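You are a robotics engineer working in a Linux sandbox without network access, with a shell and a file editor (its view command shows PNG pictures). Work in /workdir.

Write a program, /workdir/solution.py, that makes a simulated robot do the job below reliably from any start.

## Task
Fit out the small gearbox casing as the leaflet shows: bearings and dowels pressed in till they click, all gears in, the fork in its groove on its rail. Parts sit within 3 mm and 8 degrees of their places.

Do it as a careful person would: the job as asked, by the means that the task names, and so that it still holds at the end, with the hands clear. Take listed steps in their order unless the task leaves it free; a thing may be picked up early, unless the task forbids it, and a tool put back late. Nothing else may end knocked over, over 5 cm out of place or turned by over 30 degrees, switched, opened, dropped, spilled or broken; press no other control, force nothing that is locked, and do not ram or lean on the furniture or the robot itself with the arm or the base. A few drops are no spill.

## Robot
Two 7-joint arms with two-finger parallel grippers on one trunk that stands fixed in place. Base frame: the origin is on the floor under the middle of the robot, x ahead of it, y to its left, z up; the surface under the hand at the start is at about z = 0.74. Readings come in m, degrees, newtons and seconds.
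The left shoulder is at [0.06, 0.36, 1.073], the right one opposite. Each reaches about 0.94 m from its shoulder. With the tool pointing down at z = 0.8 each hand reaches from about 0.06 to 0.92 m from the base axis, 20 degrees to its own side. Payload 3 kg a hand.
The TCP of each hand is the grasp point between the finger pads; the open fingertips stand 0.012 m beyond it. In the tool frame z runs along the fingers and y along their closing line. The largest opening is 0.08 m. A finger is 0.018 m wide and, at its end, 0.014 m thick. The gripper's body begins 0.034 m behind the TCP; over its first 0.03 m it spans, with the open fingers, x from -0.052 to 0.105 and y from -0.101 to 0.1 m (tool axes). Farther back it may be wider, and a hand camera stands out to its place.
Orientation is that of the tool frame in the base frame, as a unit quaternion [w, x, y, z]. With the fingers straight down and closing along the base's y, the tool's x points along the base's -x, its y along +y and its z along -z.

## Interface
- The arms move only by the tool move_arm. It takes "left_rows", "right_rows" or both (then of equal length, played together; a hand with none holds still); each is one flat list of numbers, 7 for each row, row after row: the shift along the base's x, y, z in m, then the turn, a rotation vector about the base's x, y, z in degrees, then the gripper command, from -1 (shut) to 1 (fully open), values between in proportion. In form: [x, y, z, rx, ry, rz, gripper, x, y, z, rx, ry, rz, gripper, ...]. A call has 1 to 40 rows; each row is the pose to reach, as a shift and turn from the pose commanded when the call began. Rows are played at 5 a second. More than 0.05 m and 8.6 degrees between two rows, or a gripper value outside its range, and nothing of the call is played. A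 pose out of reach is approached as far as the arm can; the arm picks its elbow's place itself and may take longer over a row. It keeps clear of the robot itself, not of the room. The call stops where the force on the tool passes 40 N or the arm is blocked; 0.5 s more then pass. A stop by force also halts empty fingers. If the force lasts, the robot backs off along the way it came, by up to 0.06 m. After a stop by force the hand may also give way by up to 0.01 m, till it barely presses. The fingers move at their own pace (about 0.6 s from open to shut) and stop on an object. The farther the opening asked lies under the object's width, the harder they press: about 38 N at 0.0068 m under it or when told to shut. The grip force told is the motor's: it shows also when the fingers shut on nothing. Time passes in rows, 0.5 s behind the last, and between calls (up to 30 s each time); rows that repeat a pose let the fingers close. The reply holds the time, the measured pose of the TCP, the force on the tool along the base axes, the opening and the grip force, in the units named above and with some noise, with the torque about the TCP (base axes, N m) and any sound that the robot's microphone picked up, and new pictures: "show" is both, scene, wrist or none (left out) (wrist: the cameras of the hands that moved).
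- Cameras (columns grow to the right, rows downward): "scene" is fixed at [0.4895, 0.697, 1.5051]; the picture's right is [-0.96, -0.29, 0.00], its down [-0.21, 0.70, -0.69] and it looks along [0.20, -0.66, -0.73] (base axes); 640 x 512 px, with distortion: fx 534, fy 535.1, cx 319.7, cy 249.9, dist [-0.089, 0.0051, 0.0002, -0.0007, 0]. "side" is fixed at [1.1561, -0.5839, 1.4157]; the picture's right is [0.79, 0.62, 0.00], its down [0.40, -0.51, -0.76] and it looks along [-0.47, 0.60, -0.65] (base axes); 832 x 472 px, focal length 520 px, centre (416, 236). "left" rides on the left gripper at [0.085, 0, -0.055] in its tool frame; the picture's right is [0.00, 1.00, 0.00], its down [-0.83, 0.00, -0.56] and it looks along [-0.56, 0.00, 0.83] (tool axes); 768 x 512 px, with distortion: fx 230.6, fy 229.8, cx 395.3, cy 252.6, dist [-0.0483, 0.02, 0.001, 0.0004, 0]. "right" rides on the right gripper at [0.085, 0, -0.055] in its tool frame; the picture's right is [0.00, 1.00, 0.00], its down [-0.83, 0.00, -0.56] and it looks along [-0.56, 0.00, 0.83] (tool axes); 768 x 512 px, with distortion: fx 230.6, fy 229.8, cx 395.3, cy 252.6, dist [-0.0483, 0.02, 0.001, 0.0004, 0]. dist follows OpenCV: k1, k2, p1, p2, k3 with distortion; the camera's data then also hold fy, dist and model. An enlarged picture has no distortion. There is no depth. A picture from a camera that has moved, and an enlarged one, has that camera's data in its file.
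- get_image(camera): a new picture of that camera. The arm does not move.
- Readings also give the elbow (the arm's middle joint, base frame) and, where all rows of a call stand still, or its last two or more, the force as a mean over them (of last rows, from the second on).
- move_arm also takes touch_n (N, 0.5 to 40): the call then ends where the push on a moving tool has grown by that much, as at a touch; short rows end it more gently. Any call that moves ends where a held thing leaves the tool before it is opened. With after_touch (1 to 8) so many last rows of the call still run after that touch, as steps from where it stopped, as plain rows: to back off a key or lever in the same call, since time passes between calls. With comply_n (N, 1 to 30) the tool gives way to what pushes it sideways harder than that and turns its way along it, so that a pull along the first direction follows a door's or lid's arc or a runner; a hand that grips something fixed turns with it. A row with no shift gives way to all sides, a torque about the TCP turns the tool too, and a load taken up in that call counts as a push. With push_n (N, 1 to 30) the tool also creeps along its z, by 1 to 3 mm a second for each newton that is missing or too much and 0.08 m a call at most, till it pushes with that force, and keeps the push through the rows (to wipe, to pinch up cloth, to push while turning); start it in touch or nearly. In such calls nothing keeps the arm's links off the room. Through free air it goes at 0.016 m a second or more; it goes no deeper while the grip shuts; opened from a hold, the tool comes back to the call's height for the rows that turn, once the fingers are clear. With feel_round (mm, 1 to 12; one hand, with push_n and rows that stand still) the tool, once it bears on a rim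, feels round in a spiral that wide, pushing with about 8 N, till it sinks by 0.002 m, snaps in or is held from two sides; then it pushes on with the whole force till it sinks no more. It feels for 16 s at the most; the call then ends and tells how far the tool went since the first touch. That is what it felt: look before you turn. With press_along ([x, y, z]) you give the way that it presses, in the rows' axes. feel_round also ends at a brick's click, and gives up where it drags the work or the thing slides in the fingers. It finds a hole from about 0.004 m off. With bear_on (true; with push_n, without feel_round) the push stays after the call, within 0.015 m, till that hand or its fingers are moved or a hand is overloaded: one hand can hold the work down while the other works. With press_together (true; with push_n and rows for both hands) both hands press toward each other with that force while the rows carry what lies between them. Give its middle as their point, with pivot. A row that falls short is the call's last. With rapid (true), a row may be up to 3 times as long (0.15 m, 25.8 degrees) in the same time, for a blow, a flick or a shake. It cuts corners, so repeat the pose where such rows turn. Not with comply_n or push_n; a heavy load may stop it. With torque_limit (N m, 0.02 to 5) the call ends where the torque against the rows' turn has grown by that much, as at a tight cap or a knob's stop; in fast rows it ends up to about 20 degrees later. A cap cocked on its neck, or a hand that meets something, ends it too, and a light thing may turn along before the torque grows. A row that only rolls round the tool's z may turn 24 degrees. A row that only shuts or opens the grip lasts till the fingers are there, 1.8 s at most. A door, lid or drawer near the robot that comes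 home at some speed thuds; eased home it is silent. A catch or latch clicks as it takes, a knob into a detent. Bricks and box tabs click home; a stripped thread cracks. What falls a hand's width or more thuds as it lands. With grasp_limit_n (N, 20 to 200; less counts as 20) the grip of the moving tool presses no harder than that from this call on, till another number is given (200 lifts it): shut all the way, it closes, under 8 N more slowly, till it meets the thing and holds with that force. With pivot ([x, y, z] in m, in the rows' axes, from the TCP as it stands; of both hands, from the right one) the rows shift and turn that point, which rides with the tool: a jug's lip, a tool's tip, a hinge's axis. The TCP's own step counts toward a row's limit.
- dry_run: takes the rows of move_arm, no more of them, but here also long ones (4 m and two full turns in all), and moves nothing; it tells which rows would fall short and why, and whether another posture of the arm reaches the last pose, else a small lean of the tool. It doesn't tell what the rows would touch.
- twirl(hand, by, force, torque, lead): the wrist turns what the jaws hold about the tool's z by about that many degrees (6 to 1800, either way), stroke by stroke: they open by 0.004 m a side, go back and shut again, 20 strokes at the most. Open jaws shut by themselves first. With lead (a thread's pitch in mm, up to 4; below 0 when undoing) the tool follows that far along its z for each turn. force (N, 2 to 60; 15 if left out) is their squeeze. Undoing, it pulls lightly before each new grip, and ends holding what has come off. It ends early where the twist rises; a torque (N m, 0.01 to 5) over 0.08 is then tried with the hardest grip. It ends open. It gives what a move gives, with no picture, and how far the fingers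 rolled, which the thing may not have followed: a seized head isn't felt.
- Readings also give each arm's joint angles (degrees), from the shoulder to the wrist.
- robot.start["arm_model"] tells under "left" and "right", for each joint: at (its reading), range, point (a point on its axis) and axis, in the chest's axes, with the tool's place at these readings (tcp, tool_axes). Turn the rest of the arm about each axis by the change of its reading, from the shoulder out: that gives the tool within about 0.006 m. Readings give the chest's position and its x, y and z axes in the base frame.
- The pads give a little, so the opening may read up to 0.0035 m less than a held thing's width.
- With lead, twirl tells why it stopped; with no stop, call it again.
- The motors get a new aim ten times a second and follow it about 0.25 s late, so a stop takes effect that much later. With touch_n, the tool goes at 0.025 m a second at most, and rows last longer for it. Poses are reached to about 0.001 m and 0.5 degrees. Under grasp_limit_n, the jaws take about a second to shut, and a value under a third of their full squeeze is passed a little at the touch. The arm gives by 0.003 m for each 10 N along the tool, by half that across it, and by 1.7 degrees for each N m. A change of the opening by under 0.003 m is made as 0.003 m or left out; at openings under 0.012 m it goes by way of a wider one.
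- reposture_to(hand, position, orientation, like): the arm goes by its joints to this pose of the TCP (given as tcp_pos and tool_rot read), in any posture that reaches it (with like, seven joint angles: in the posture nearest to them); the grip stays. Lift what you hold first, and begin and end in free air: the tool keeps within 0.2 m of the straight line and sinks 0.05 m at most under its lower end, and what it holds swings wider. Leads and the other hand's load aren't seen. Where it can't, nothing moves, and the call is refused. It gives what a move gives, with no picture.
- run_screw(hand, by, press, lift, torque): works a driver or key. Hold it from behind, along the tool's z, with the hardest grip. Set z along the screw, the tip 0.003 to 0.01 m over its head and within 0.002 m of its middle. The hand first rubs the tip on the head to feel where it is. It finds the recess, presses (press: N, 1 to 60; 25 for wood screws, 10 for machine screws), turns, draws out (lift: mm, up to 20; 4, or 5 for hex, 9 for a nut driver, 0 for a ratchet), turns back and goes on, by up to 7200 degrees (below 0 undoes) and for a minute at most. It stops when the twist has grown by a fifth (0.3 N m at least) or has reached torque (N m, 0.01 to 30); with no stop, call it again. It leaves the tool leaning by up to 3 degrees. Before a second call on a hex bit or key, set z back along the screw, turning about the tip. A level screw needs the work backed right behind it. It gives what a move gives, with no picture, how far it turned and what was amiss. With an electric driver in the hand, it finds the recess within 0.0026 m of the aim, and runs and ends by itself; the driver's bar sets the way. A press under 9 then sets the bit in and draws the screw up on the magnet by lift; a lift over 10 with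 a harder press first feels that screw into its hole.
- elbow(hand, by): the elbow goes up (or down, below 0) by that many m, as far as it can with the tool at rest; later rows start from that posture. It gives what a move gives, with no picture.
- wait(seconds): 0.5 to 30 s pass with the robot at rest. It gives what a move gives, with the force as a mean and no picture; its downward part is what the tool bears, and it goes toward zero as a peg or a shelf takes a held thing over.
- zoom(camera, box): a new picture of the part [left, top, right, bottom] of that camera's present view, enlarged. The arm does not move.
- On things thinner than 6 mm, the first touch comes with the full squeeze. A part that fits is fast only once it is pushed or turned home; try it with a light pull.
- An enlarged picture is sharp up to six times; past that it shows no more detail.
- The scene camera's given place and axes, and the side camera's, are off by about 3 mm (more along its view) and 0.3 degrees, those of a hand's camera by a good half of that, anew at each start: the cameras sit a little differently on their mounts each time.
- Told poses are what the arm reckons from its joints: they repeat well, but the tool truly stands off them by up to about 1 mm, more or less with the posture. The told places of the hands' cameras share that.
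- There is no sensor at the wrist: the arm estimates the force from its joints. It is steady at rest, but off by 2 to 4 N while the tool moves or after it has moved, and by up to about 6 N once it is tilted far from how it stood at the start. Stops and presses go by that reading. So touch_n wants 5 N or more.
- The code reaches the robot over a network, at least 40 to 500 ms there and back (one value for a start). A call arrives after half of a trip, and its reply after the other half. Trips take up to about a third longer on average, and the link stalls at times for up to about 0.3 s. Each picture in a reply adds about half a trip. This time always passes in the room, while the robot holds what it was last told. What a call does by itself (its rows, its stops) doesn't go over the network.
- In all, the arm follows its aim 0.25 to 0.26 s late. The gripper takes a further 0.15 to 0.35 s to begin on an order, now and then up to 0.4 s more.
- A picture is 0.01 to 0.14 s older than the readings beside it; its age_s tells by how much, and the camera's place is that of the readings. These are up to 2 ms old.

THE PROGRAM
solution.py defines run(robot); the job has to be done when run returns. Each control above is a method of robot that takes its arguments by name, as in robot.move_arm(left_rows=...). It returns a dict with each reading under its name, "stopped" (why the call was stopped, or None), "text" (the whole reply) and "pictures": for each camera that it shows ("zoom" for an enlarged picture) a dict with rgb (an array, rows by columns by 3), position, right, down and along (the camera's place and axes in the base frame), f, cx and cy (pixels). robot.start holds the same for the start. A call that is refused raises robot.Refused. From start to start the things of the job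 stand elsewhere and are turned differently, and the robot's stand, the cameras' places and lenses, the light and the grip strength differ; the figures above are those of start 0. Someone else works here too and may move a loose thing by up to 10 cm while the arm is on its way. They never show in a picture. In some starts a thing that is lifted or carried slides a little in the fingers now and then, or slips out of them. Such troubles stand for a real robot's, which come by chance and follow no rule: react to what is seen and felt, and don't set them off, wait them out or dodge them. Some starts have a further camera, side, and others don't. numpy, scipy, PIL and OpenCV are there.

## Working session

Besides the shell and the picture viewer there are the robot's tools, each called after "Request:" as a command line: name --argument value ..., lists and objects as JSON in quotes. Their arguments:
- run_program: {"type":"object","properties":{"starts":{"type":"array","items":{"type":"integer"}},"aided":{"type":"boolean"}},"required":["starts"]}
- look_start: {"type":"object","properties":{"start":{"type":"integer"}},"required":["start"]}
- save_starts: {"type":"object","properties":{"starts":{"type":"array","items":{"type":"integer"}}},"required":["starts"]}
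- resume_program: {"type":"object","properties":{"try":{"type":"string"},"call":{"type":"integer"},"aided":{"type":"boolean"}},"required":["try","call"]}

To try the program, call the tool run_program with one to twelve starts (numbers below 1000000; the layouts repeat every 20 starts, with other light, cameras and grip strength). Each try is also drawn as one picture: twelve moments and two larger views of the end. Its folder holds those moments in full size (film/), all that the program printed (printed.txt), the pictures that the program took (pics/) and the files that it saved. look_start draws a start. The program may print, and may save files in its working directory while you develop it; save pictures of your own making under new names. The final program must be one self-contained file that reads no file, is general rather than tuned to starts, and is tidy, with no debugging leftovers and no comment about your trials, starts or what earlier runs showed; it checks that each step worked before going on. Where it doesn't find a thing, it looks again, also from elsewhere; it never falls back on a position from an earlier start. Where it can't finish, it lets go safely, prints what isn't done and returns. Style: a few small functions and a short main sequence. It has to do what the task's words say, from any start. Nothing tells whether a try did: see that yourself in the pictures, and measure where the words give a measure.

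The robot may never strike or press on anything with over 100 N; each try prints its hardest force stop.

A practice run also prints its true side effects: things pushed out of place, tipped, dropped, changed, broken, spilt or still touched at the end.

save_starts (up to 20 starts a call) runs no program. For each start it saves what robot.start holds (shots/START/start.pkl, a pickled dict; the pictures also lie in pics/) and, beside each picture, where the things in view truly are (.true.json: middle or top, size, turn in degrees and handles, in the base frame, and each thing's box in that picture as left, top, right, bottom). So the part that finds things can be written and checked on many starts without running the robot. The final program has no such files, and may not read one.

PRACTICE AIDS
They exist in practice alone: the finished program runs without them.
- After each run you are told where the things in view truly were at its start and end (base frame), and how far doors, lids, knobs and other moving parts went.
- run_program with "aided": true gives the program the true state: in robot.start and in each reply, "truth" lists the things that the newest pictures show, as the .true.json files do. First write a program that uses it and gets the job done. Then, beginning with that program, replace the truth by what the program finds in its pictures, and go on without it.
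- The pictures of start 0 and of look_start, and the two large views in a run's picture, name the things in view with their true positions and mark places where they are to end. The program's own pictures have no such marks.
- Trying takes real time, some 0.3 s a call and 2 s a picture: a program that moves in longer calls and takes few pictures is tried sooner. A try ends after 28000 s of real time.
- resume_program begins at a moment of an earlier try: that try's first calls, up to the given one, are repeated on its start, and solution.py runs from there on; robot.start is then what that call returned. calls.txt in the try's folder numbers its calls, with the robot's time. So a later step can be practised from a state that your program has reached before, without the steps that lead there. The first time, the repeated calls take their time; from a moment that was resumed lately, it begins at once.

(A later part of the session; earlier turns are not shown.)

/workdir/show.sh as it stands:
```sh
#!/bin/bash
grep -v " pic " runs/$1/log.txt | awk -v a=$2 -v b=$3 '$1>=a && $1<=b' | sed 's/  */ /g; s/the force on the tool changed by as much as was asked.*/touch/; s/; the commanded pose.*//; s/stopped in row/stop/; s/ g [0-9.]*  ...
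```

```bash
cd /workdir && cat src/g_work.py
```

```text
HOVER, DRAG, DOWEL_LENGTH = 42, 35, 22
FORK_HEIGHTS = (1.6, 0.6, 2.8)


def best_plan(bench, part, seat, arms):
    """The best way to the seat, or else to a place where the part can be taken anew; None if there is neither."""
    ways = list(pinches(bench.relief(part), part))
    others = [other for other in bench.loose if other is not part]
    relief = Relief(bench.casing, others + bench.fitted)
    stands = [s for s in STANDS if s.kind is part.kind and s.at != seat.at
              and all(apart(p.middle, bench.casing(s.entry)) > 25 for p in bench.loose)]
    options = list(plans(arms, ways, relief, bench.casing, [seat] + stands))
    if not options and part.kind.flat:
        x, y, z = bench.casing.inv()(relief.free_spots(part.middle)[0])
        options = plans(arms, ways, relief, bench.casing, [Seat('board', part.kind, (x, y), z, z + 18)])
    plan = min(options, key=lambda plan: plan.cost + 1.5 * (plan.seat != seat), default=None)
    note_plan(bench, plan)  #D
    return plan


def grasp(bench, arm, part, tool):
    """Goes down to a pose with the fingers set, or far enough to have the part between them, and shuts them."""
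    bench.travel(arm, tool.raised(20))
    if not arm.lower(tool, step=4):
        arm.move(arm.pose.raised(1.5))
        if contact(part.kind, arm.pose.inv() * part.pose) < 7:
            raise Trouble('the fingers met something on the way down')
    arm.set_opening(0)


def let_go(arm, back=0):
    """Opens the fingers just enough, draws them back that far and lifts them clear."""
    arm.plan = None
    if arm.opening == 0:
        arm.set_opening(min(round(arm.width) + FINGER_PLAY + 1, 80))
    if back:
        arm.move(arm.pose * Pose(-back * UP), step=8)
    clear = arm.pose.raised(HOVER)
    if not arm.move(clear, step=15):
        arm.move(clear, step=15)


def take(bench, arm, part, options, width):
    """Pinches a part across that width by the best of these costs and tool poses; gives the arm that holds it."""
    arm, tool = bench.go_to_best(options, [arm], width + 8, HOVER, part)
    grasp(bench, arm, part, tool)
    if abs(arm.width - width) > 3:
        bench.doubt(part)
        raise Trouble(f'the fingers missed the {part.kind.name}')
    bench.loose.remove(part)
    arm.plan = Plan(0, arm, part.kind, tool, tool.inv() * unrolled(part.pose), None, None)
    return arm


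def lay_down(bench, arm, tilt, room, gives=(0,)):
    """Lays the part that an arm holds on the board with that tilt, where it has that much room.

    The hand may stay more upright by one of the gives; the part then turns that far in the fingers as it lands.
    """
    kind, hold, relief, options = arm.plan.kind, arm.plan.hold, bench.relief(), []
    for spot, more, give in itertools.product(relief.free_spots(arm.pose.pos, room), range(0, 360, 30), gives):
        heading = (arm.pose * hold).heading + more
        skin = kind.shape.skin @ leaning(heading, tilt).T
        laid = Pose(spot - (*(skin.min(0) + skin.max(0))[:2] / 2, skin[:, 2].min()), leaning(heading, tilt))
        tool = Pose(laid(hold.inv().pos), leaning(heading, tilt + give) @ hold.rot.T)
        short = shortfall(relief, tool, kind)
        tool = tool.raised(short)
        cost = short / 3 + give / 12 + relief.crowding(tool, kind.width + 8) + arm.effort(tool)
        options.append((cost, tool, laid, give))
    costs, tools, *_ = zip(*options)
    _, tool, laid, give = options[np.argmin(costs + arm.rehearse(tools)[0])]
    note('lay', len(tools), arm.coords(tool), give, tool.pos - laid(hold.inv().pos))  #D
    bench.travel(arm, tool.raised(10 + give), hold(kind.shape.skin))
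    arm.lower(tool)
    if arm.let_slip():
        raise Trouble(f'the {kind.name} has slipped')
    let_go(arm, back=25)
    bench.loose.append(Part(kind, laid))


def top_grips(relief, dowel, width):
    """Costs and tool poses that pinch a lying dowel from above, across that width."""
    by_ends = width > DOWEL.width
    for flip, skew, side in itertools.product((0, 180), np.linspace(-1, 1, 9), np.linspace(-1, 1, 7)):
        rot = turn((dowel.pose.heading + 90 * by_ends + flip + 20 * skew) * UP) @ DOWN
        tool = Pose(dowel.middle + side * (6 if by_ends else 11) * rot[:, 0] + (7 + TIP_GAP) * UP, rot)
        lift = np.clip(0.3 - relief.gap(tool, hand_points(width + 8), 1), 0, 2)
        yield skew ** 2 + side ** 2 + lift / 2, tool.raised(lift)


def pull_clear(bench, arm, dowel):
    """Takes a dowel by its sides or its ends and lays it where there is room."""
    relief, widths = bench.relief(dowel), [DOWEL.width] + [DOWEL_LENGTH] * (dowel.pose.tilt > 75)
    width = min(widths, key=lambda width: min(
        cost + relief.crowding(tool, width + 8) for cost, tool in top_grips(relief, dowel, width)))
    note('pull clear by', width)  #D
    lay_down(bench, take(bench, arm, dowel, top_grips(relief, dowel, width), width), dowel.pose.tilt, 32)


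def turn_over(bench, arm, shaft):
    """Takes a shaft that rests on its top by the foot, and lays it down with its top up."""
    kind, pose = shaft.kind, unrolled(shaft.pose)
    options = [(abs(pitch + 110) / 8 - flip / 100, pose * Pose(6.5 * UP, turn((0, pitch, 0)) @ turn(flip * UP) @ DOWN))
               for pitch in range(-125, -100, 5) for flip in (0, 180)]
    note('turn over')  #D
    arm = take(bench, arm, shaft, options, 2 * kind.shape.solids[0, 0])
    lay_down(bench, arm, max(66, kind.tilts[-1]), 44, gives=range(0, 33, 8))
    bench.lose(bench.loose[-1])


def drag_clear(bench, arm, part):
    """Presses the shut fingers on a part that is hemmed in, and draws it to where it has more room."""
    relief, cloud = bench.relief(part), part.pose(part.kind.cloud)
    way = min(circle(DRAG, 0)[::2, :3], key=lambda way: sum(
        np.mean(relief.gaps(Pose(share * way), cloud, 8) < -4) for share in np.linspace(0.2, 1.4, 7)))
    top, options = cloud[cloud[:, 2] > cloud[:, 2].max() - 1.5].mean(0), []
    for yaw, lean, ahead in itertools.product(range(0, 360, 15), (0, 15), (0, 6, 12)):
        rot = turn(lean * np.cross(UP, unit(way))) @ turn(yaw * UP) @ DOWN
        tool = Pose(top + ahead * unit(way), rot)
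        tool = tool.raised(top[2] + 1.5 - tool(hand_points(0))[:, 2].min())
        options.append((lean / 30 + ahead / 30 + relief.crowding(tool.shifted(way), 0), tool))
    arm, tool = bench.go_to_best(options, [arm], 0, 15, part)
    note('drag', way, arm.coords(tool))  #D
    arm.lower(tool)
    arm.push_down(8, rows=5)
    arm.move(arm.pose.shifted(way), step=3, push_n=8.0, press_along=[0, 0, -1])
    arm.move(arm.pose.raised(HOVER), step=15)
    part.pose = part.pose.shifted(way)


def remedy(bench, part, plan):
    """What has to be done first to a part that the fingers cannot take well as it lies; None if nothing."""
    if part.kind is DOWEL:
        relief = bench.relief(part)
        poor = plan is None or part.pose.tilt > 60 and (
            contact(DOWEL, plan.hold) < 7 or relief.crowding(plan.pick, DOWEL.width + FINGER_PLAY) > 1)
        return pull_clear if poor and np.linalg.norm(relief.free_spots(part.middle)[0] - part.middle) > 12 else None
    if plan is None and part.kind in SHAFTS and part.pose.tilt > 95:
        return turn_over
    return drag_clear if plan is None and part.score > 0.85 else None


def pick(bench, seat, looker, view, part):
    """Grips a part for the seat; gives the arm that holds it, or None if the part had to be moved first."""
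    kind, plan = part.kind, best_plan(bench, part, seat, bench.arms)
    if step := remedy(bench, part, plan):
        tools = [(0, Pose(part.middle + (40 + kind.size / 2) * UP, turn(yaw * UP) @ DOWN)) for yaw in range(0, 360, 30)]
        arm, _ = bench.go_to_best(tools, [looker], opening=30)
        bench.look_close(arm, part, [view] if arm is looker else [])
        return step(bench, arm, part)
    views = {looker: [view]}
    for _ in range(3):
        if plan:
            arm, expected, plan.arm.opening = plan.arm, part.pose, kind.width + FINGER_PLAY
            bench.travel(arm, plan.pick.raised(HOVER))
            views[arm] = [bench.look_close(arm, part, views.get(arm, []))]
            plan = best_plan(bench, part, seat, [arm])
            if np.linalg.norm(part.pose(kind.shape.skin) - expected(kind.shape.skin), axis=1).max() < 9:
                break
    if not plan:
        bench.doubt(part)
        raise Trouble(f'there is no room to take the {kind.name}')
    grasp(bench, arm, part, plan.pick)
    if not holds(arm, kind):
        bench.doubt(part)
        raise Trouble(f'the fingers missed the {kind.name}')
    bench.loose.remove(part)
    bench.ear.clicked = False
    arm.plan = plan._replace(hold=centred(arm.pose.inv() * plan.pick * plan.hold, kind))
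    return arm


def holds(arm, kind):
    return abs(arm.width - (kind.width - 1)) < 2.5


def centred(hold, kind):
    """The part in the tool once the pads have pushed its axis into the plane between them."""
    point = (kind.grip - 6) * UP
    rot = turn(np.degrees(np.cross(hold.axis, unit(hold.axis * (1, 0, 1))))) @ hold.rot
    return Pose(hold(point) * (1, 0, 1) - rot @ point, rot)


def spun(view, pose, screens):
    """The fork's pose, turned about its hub so that the prongs lie best on what has the hub's colour."""
    def yellow(pts):
        return view.sample(view.blurred(1), pts[None])[0] @ (0, 1, -1)

    def cover(spin):
        pts = view.visible(PRONGS, pose * Pose(rot=turn(spin * UP)), screens)[:, :3]
        return (np.clip((yellow(pts) - 0.7 * hub) / 0.1, -1, 1).sum() if len(pts) else 0) - abs(spin) / 5

    hub = np.median(yellow(pose(circle(8, 28)[:, :3])))
    return pose * Pose(rot=turn(max(range(-30, 31), key=cover) * UP))


def look_in_hand(arm):
    """Measures how the part sits in the fingers."""
    kind, hold = arm.plan.kind, centred(arm.plan.hold, arm.plan.kind)
    if not holds(arm, kind):
        raise Trouble(f'the {kind.name} has slipped')
    view = arm.look((arm.pose * hold)(kind.shape.skin), margin=12)
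    screens, axis = [(hand_screen(round(arm.width)), arm.pose)], unit(hold.axis * (1, 0, 1))
    frame = arm.pose * Pose(hold(hold.inv()(6 * UP) * UP), np.c_[np.cross((0, 1, 0), axis), (0, 1, 0), axis])

    def fit_from(x=0, z=0, pitch=0):
        start = frame * Pose((x, 0, z), turn((0, pitch, 0))) * frame.inv() * arm.pose * hold
        found, share = fit([view], kind.shape, start, (0.6, 0.15, 0.8, 0.2, 1, 1), frame, screens)
        return found, share * (1 - abs(pitch) / 250)

    pose, quality = fit_from()
    if quality < 0.9 * kind.usual:
        most = max(24, 1000 / kind.size)
        slides = itertools.product((-2, 0, 2), range(-9, 7, 3), spaced(-most, most, 4.5))
        pose, quality = max([(pose, 1.15 * quality), *itertools.starmap(fit_from, slides)], key=by_quality)
    if kind is FORK:
        pose, quality = fit([view], kind.shape, spun(view, pose, screens), (0.3, 0.1, 0.3, 0.1, 0.5, 1), frame, screens)
    note_hold(arm, kind, hold, pose, frame, quality)  #D
    show('hand', view, kind.shape, pose, screens)  #D
    if quality < 0.4 * kind.usual:
        raise Trouble(f'the {kind.name} is not seen in the fingers')
    arm.plan = arm.plan._replace(hold=arm.pose.inv() * pose)


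def aim(bench, arm):
    """Measures the part in the hand and the casing around its seat."""
    look_in_hand(arm)
    bench.look_at_casing(arm, arm.plan.seat)


def home_pose(bench, arm):
    """The tool's pose with the part that it holds home."""
    return bench.casing * arm.plan.home * arm.plan.hold.inv()


def replan(bench, arm):
    """Chooses anew how the part is turned in its seat, for the way it now sits in the fingers."""
    plan, options = arm.plan, []
    for cost, home in places(bench.relief(), bench.casing, plan.seat, plan.hold):
        tool = bench.casing * home * plan.hold.inv()
        options.append((cost + arm.strain(tool) + arm.effort(tool), home))
    cost, home = cheapest(options + [(np.inf, None)])
    arm.plan = plan._replace(home=home if cost < 10 else None)
    note('replan', cost)  #D
    if arm.plan.home is None:
        raise Trouble(f'the {plan.kind.name} has turned too far in the fingers')


def line_up(bench, arm):
    """Brings the part to just over its seat, measuring on the way."""
    seat = arm.plan.seat
    over = (seat.mouth - seat.foot) * UP - FORK_RUN * (seat.kind is FORK) * bench.casing.rot[:, 1]
    for _ in range(3):
        held = arm.plan.hold
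        bench.travel(arm, home_pose(bench, arm).shifted(over).raised(45), held(seat.kind.shape.skin))
        aim(bench, arm)
        if held.angle_to(arm.plan.hold) < 7 and arm.strain(home_pose(bench, arm)) < 6:
            break
        replan(bench, arm)
    arm.go(home_pose(bench, arm).shifted(over).raised(45), step=10)
    if not arm.lower(home_pose(bench, arm).shifted(over).raised(10), step=5):
        raise Trouble(f'the {seat.kind.name} met something over its seat')
    aim(bench, arm)


def sink(arm, goal):
    """Lowers a part into a hole, easing it in if it sticks and feeling round if it stands on the rim.

    Tells whether it went in.
    """
    def short():
        return arm.pose.pos[2] - goal.pos[2] > (3.9 if arm.plan.kind is DOWEL else 3.2)

    push = np.clip(7 + arm.force[2], 4, 11)
    if not arm.lower(goal) and not arm.let_slip():
        arm.push_down(push, wiggle=0.8)
    if short() and not arm.let_slip():
        arm.play([arm.pose] * 5, push_n=9, feel_round=3, press_along=[0, 0, -1])
    note('depth', arm.pose.pos - goal.pos)  #D
    return not short() and not arm.let_slip()


def insert(bench, arm):
    """Puts the part straight down into its seat, as far as the fingers can go with it."""
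    seat, home = arm.plan.seat, home_pose(bench, arm)
    arm.go(home.raised(seat.mouth - seat.foot + 3), step=10)
    compare('over', bench, arm, seat.kind, arm.pose * arm.plan.hold)  #D
    if not sink(arm, home.raised(shortfall(bench.relief(), home, seat.kind))):
        raise Trouble(f'the {seat.kind.name} did not go in')


def slide_in(bench, arm, height):
    """Slides the fork sideways into its groove, that far over its place, and lowers it on the rail's boss."""
    home = home_pose(bench, arm)
    level = home.raised(height)
    start = level.shifted(-FORK_RUN * bench.casing.rot[:, 1])
    arm.go(start.raised(12), step=10)
    if not arm.lower(start, step=4):
        raise Trouble('the fork met something beside its groove')
    if not arm.lower(level, step=1.2, touch=7) and not arm.at(level, 2.2):
        arm.move(start, step=4)
        raise Trouble('the fork did not go into its groove')
    arm.move(home.raised(0.6))


def deliver(bench, arm):
    """Gets the part that an arm holds into its seat, with a fresh start if it does not go in."""
    kind = arm.plan.kind
    for height in FORK_HEIGHTS:
        try:
            line_up(bench, arm)
            return slide_in(bench, arm, height) if kind is FORK else insert(bench, arm)
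        except Trouble as trouble:
            note('!! again:', str(trouble))  #D
            if height == FORK_HEIGHTS[-1] or not holds(arm, kind) or arm.plan.home is None:
                raise trouble
            arm.move(arm.pose.raised(15), step=5)


def sits(bench, part, seat):
    """Whether a part, as it was seen, is in that seat."""
    middle = part.kind.core.mean(0) * UP
    highest = min(seat.mouth - seat.foot - 1.2, 5) if seat.press else 3
    for pose in [part.pose] + [flipped(part.kind, part.pose)] * part.kind.two_way:
        off = seat.pose.inv() * bench.casing.inv() * pose
        x, y, z = off(middle) - middle
        if np.hypot(x, y) < 3 and -3 - seat.press < z < highest and off.tilt < 7:
            return part.kind is not FORK or abs(off.yaw) < 12
    return False


def look_at_released(bench, arm, kind, pose):
    """The part that was let go at that pose, as it is seen now."""
    view, screens = arm.look(pose(kind.shape.skin)), bench.screens(arm)
    seen, quality = fit([view], kind.shape, pose, (1, 1, 2, 2, 2, 2), screens=screens, reaches=(1.8, 1.2, 0.7, 0.4))
    note('check', quality / kind.usual, seen(kind.core.mean(0)) - pose(kind.core.mean(0)), seen.tilt)  #D
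    show('check', view, kind.shape, seen, screens)  #D
    compare('check', bench, arm, kind, seen)  #D
    return Part(kind, seen, quality / kind.usual)


def push_on(bench, seat):
    """Pushes on a seat's part with the shut fingers, harder till it clicks; gives how far it then stands proud."""
    top = bench.casing((*seat.at, seat.foot + seat.kind.shape.height + 1))
    tools = [(0, Pose(top + 12 * UP, turn(yaw * UP) @ DOWN)) for yaw in range(0, 360, 15)]
    arm, tool = bench.go_to_best(tools, opening=0, lift=12)
    arm.lower(tool.raised(1.5), step=3)
    arm.push_down(18, rows=6)
    for wiggle in (0, 1.5):
        if not bench.ear.clicked:
            arm.push_down(30, wiggle=wiggle)
    proud = arm.pose.pos[2] - tool.pos[2] + seat.press
    note('press', proud, bench.ear.clicked)  #D
    arm.go(tool.raised(30))
    return proud


def press(bench, seat):
    """Presses a part home and checks by ear and by its height that it is."""
    proud = push_on(bench, seat)
    if not (abs(proud) < 4 if bench.ear.clicked else -2 < proud < 2 + seat.press):
        bench.filled.remove(seat)
        bench.lose(bench.part_in(seat))
        bench.loose.append(Part(seat.kind, bench.casing * seat.pose, 1.5))
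        raise Trouble(f'the {seat.name} does not sit in its seat')
    if not bench.ear.clicked and proud > seat.press - 2:
        raise Trouble(f'the {seat.name} did not click')


def press_loosened(bench):
    """Presses on the bearings, through the shafts in them, while one is heard to have come loose."""
    stacks = {seat.at: seat for seat in bench.filled if any(seat.at == at for at, _ in RINGS)}
    for seat in reversed(stacks.values()):
        if bench.ear.loosened:
            bench.ear.clicked = False
            push_on(bench, seat)
    bench.ear.loosened = 0


def place(bench, arm):
    """Delivers the part that an arm holds and lets go; gives the part as it is then seen."""
    deliver(bench, arm)
    plan, pushed_aside = arm.plan, apart(arm.pose.pos, home_pose(bench, arm).pos) > 1.5
    let_go(arm)
    if pushed_aside:
        bench.look_at_casing(arm, plan.seat)
    return look_at_released(bench, arm, plan.kind, bench.casing * plan.home)


def put_in(bench, seat):
    """One go at a seat: it ends with the part in it, or where it can be taken anew."""
    looker, view, part = bench.locate(seat)
    if not sits(bench, part, seat):
        arm = pick(bench, seat, looker, view, part)
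        if arm is None:
            return
        part = place(bench, arm)
        bench.loose.append(Part(part.kind, part.pose, 1.5))
        if part.score < 0.65:
            return bench.lose(part)
    if sits(bench, part, seat):
        bench.loose = [other for other in bench.loose if np.linalg.norm(other.middle - part.middle) > 1]
        bench.filled.append(seat)


def put_back(bench, arm):
    """Sets the part that an arm holds down where it came from."""
    plan = arm.plan
    skin = plan.hold(plan.kind.shape.skin)
    arm.move(arm.pose.raised(10), step=5)
    bench.travel(arm, plan.pick.raised(HOVER), skin)
    if not arm.lower(plan.pick, step=3) and arm.pose.pos[2] > plan.pick.pos[2] + 10:
        sink(arm, plan.pick)
    bench.loose.append(Part(plan.kind, arm.pose * plan.hold, 1.5))


def recover(bench):
    """Leaves both hands empty and clear after a step went wrong."""
    for arm in bench.arms:
        if arm.plan and not arm.let_slip():
            with contextlib.suppress(Trouble):
                put_back(bench, arm)
        if arm.let_slip():
            bench.lose(Part(arm.plan.kind, arm.pose * arm.plan.hold))
        if arm.pose.pos[2] < bench.casing.pos[2] + 200:
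            let_go(arm)
        arm.plan = None
```

```bash
cd /workdir && ./show.sh 030_start187 440 640 330; grep " pic " runs/030_start187/log.txt | awk '$1>=460 && $1<=640'
```

```text
 442 mv r 6 touch_n at (695.9 -370.3 778.4) err (1.13 -0.72 0.66) 0.00 F (0.20 -0.30 2.10) w 27.80 
 450 hold 0.78 shift (0.56 -0.03 -0.08) rot (0.08 -0.46 -0.74) w 19.70
 450 hand est (675.7 -191.1 878.8) tilt 0.82 low 105.34 est-true (0.75 0.91 -0.17) true tilt 1.00
 450 refit wide 0.34 0.40
 450 refit (0.02 0.31 0.04) 0.22 0.03 0.34
 458 mv r 8 touch_n at (675.9 -210.4 852.8) err (-0.10 -0.80 -0.10) 0.00 F (1.20 -0.80 -1.70) w 19.70 
 458 hold 0.76 shift (0.03 -0.02 -0.04) rot (0.04 -0.05 0.00) w 19.70
 458 hand est (675.8 -191.2 843.1) tilt 0.10 low 69.58 est-true (0.83 0.79 0.08) true tilt 1.00
 458 refit wide 0.33 0.36
 458 refit (-0.11 0.14 -0.66) 0.16 0.04 0.33
 466 mv r 4 touch_n at (675.8 -210.3 836.6) err (0.07 0.48 0.11) 0.00 F (0.40 -1.20 -2.30) w 19.70 
 470 mv r 18 touch_n at (675.7 -189.3 836.6) err (-0.67 0.38 0.01) 0.00 F (0.90 -2.00 -3.80) w 19.70 
 472 mv r 7 touch_n at (675.7 -182.3 836.6) err (0.15 0.28 -0.29) 0.00 F (1.50 -1.80 -2.50) w 19.70 
 476 check 0.92 (0.26 1.13 -0.42) 1.50
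 476 check est (675.9 -161.3 825.0) tilt 1.50 low 52.33 est-true (-0.15 0.72 -1.04) true tilt 2.00
 476 ===== selector rail
 481 seen selector rail 0.77 (118.9 -269.5 4.01) t91
 481 plan 4.4 r pick(y-17 t11) place(y-60 t80) -> selector rail contact 12.5
 486 close wide 0.67
 486 close selector rail 0.69 (-0.55 0.40 3.07) 92.73
 486 part est (836.9 -376.2 747.7) tilt 93.31 low 0.52 est-true (256.9 -441.2 -49.3) true tilt 0.00
 486 plan 4.4 r pick(y-17 t18) place(y-60 t75) -> selector rail contact 13.0
 489 mv r 7 at (798.1 -363.5 784.4) err (0.28 0.38 9.8) 0.00 F (-0.60 -1.60 1.80) w 16.20 stop 7 (right hand): the force on the tool passed its limit at 40 N (the readings are from after the stop)
 489 !! the hand was stopped on its way
 491 ===== selector rail
 493 seen selector rail 0.71 (119.9 -269.8 4.30) t90
 493 plan 4.4 r pick(y-16 t10) place(y-60 t80) -> selector rail contact 12.5
 498 close wide 0.69
 498 close selector rail 0.70 (-0.88 0.68 3.25) 92.08
 498 part est (837.7 -376.0 747.6) tilt 92.54 low 0.97 est-true (257.7 -441.0 -49.4) true tilt 0.00
 498 plan 4.3 r pick(y-17 t18) place(y-60 t75) -> selector rail contact 14.0
 502 mv r 7 at (799.8 -363.2 784.9) err (1.26 0.71 10.3) 0.00 F (0.20 -1.20 1.30) w 15.70 stop 7 (right hand): the force on the tool passed its limit at 40 N (the readings are from after the stop)
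 502 !! the hand was stopped on its way
 503 ===== selector rail
 506 seen selector rail 0.70 (122.0 -270.5 3.78) t91
 506 plan 4.5 r pick(y-16 t11) place(y-60 t80) -> selector rail contact 11.5
 511 close wide 0.68
 511 close selector rail 0.71 (-0.33 0.55 2.73) 92.89
 511 part est (840.3 -376.9 747.9) tilt 93.74 low 0.37 est-true (260.3 -441.9 -49.1) true tilt 0.00
 511 plan 4.4 r pick(y-17 t19) place(y-60 t75) -> selector rail contact 12.5
 515 mv r 7 at (802.4 -364.2 782.7) err (1.27 0.62 8.0) 0.00 F (0.50 -0.90 0.50) w 15.90 stop 7 (right hand): the force on the tool passed its limit at 40 N (the readings are from after the stop)
 515 !! the hand was stopped on its way
 516 ===== selector rail
 518 seen selector rail 0.70 (125.9 -271.5 4.42) t91
 518 plan 4.4 r pick(y-16 t11) place(y-60 t80) -> selector rail contact 12.5
 523 close wide 0.68
 523 close selector rail 0.71 (-1.03 0.44 2.72) 95.93
 523 part est (843.4 -377.7 750.8) tilt 96.48 low 1.20 est-true (263.4 -442.7 -46.2) true tilt 0.00
 523 plan 4.5 r pick(y-17 t21) place(y-60 t75) -> selector rail contact 14.5
 526 close wide 0.70
 526 close selector rail 0.74 (-3.24 1.21 -1.52) 102.03
 526 part est (839.0 -376.4 754.9) tilt 102.98 low 0.44 est-true (259.0 -441.4 -42.1) true tilt 0.00
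 526 plan 4.7 r pick(y-17 t23) place(y-60 t80) -> selector rail contact 14.5
 530 close wide 0.73
 530 close selector rail 0.80 (-0.69 0.22 0.65) 114.48
 530 part est (834.7 -375.0 765.1) tilt 115.53 low 1.94 est-true (254.7 -440.0 -31.9) true tilt 0.00
 530 plan 5.8 r pick(y163 t31) place(y120 t85) -> selector rail contact 15.5
 539 mv r 13 at (798.6 -364.1 776.9) err (-0.69 0.07 0.26) 0.00 F (0.00 -0.70 2.70) w 15.90 stop 13 (right hand): the force on the tool passed its limit at 40 N (the readings are from after the stop)
 539 !! the hand was stopped on its way
 540 ===== selector rail
 548 seen selector rail 0.71 (127.3 -271.8 2.67) t92
 548 plan 4.6 r pick(y-16 t7) place(y-60 t85) -> selector rail contact 12.0
 553 close wide 0.66
 553 close selector rail 0.64 (-2.61 0.88 -0.71) 96.89
 553 part est (842.7 -377.3 747.6) tilt 97.85 low -3.02 est-true (262.7 -442.3 -49.4) true tilt 0.00
 553 plan none
 553 !! there is no room to take the selector rail
 555 ===== selector rail
 557 seen selector rail 0.66 (124.6 -270.7 0.66) t99
 567 seen dowel 1.19 (-38.3 -352.7 3.97) t92
 580 seen dowel 1.13 (-38.2 -352.2 5.1) t86; selector rail 0.67 (154.0 -214.5 88.1) t2
 587 seen selector rail 0.65 (124.4 -271.8 3.38) t93
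 594 mv r 17 at (801.3 -373.8 879.2) err (0.61 -0.01 4.55) 0.00 F (1.30 -0.10 -2.00) w 79.70 stop 17 (right hand): the force on the tool passed its limit at 40 N (the readings are from after the stop)
 598 seen selector rail 0.93 (134.0 -236.2 111.6) t29; selector rail 0.73 (133.8 -237.0 78.7) t35
 620 seen selector rail 0.70 (161.5 -214.7 78.7) t30; selector rail 0.68 (162.2 -176.9 108.6) t30
 631 seen selector rail 0.89 (165.7 -208.4 79.2) t29
 631 plan none
 636 close wide 0.32
 636 close selector rail 0.49 (-1.73 -4.26 1.98) 36.51
 636 !! the selector rail is no longer where it was seen
 639 ===== selector rail
  476       pic d080_check call 261
  481       pic d081_seen call 263
  486       pic d082_close call 265
  493       pic d083_seen call 269
  498       pic d084_close call 271
  506       pic d085_seen call 276
  511       pic d086_close call 278
  518       pic d087_seen call 282
  523       pic d088_close call 284
  526       pic d089_close call 286
  530       pic d090_close call 288
  548       pic d091_seen call 294
  553       pic d092_close call 296
  557       pic d093_seen call 299
  567       pic d094_seen call 301
  580       pic d095_seen call 305
  587       pic d096_seen call 307
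  598       pic d097_seen call 310
  620       pic d098_seen call 312
  631       pic d099_seen call 314
  636       pic d100_close call 316
```

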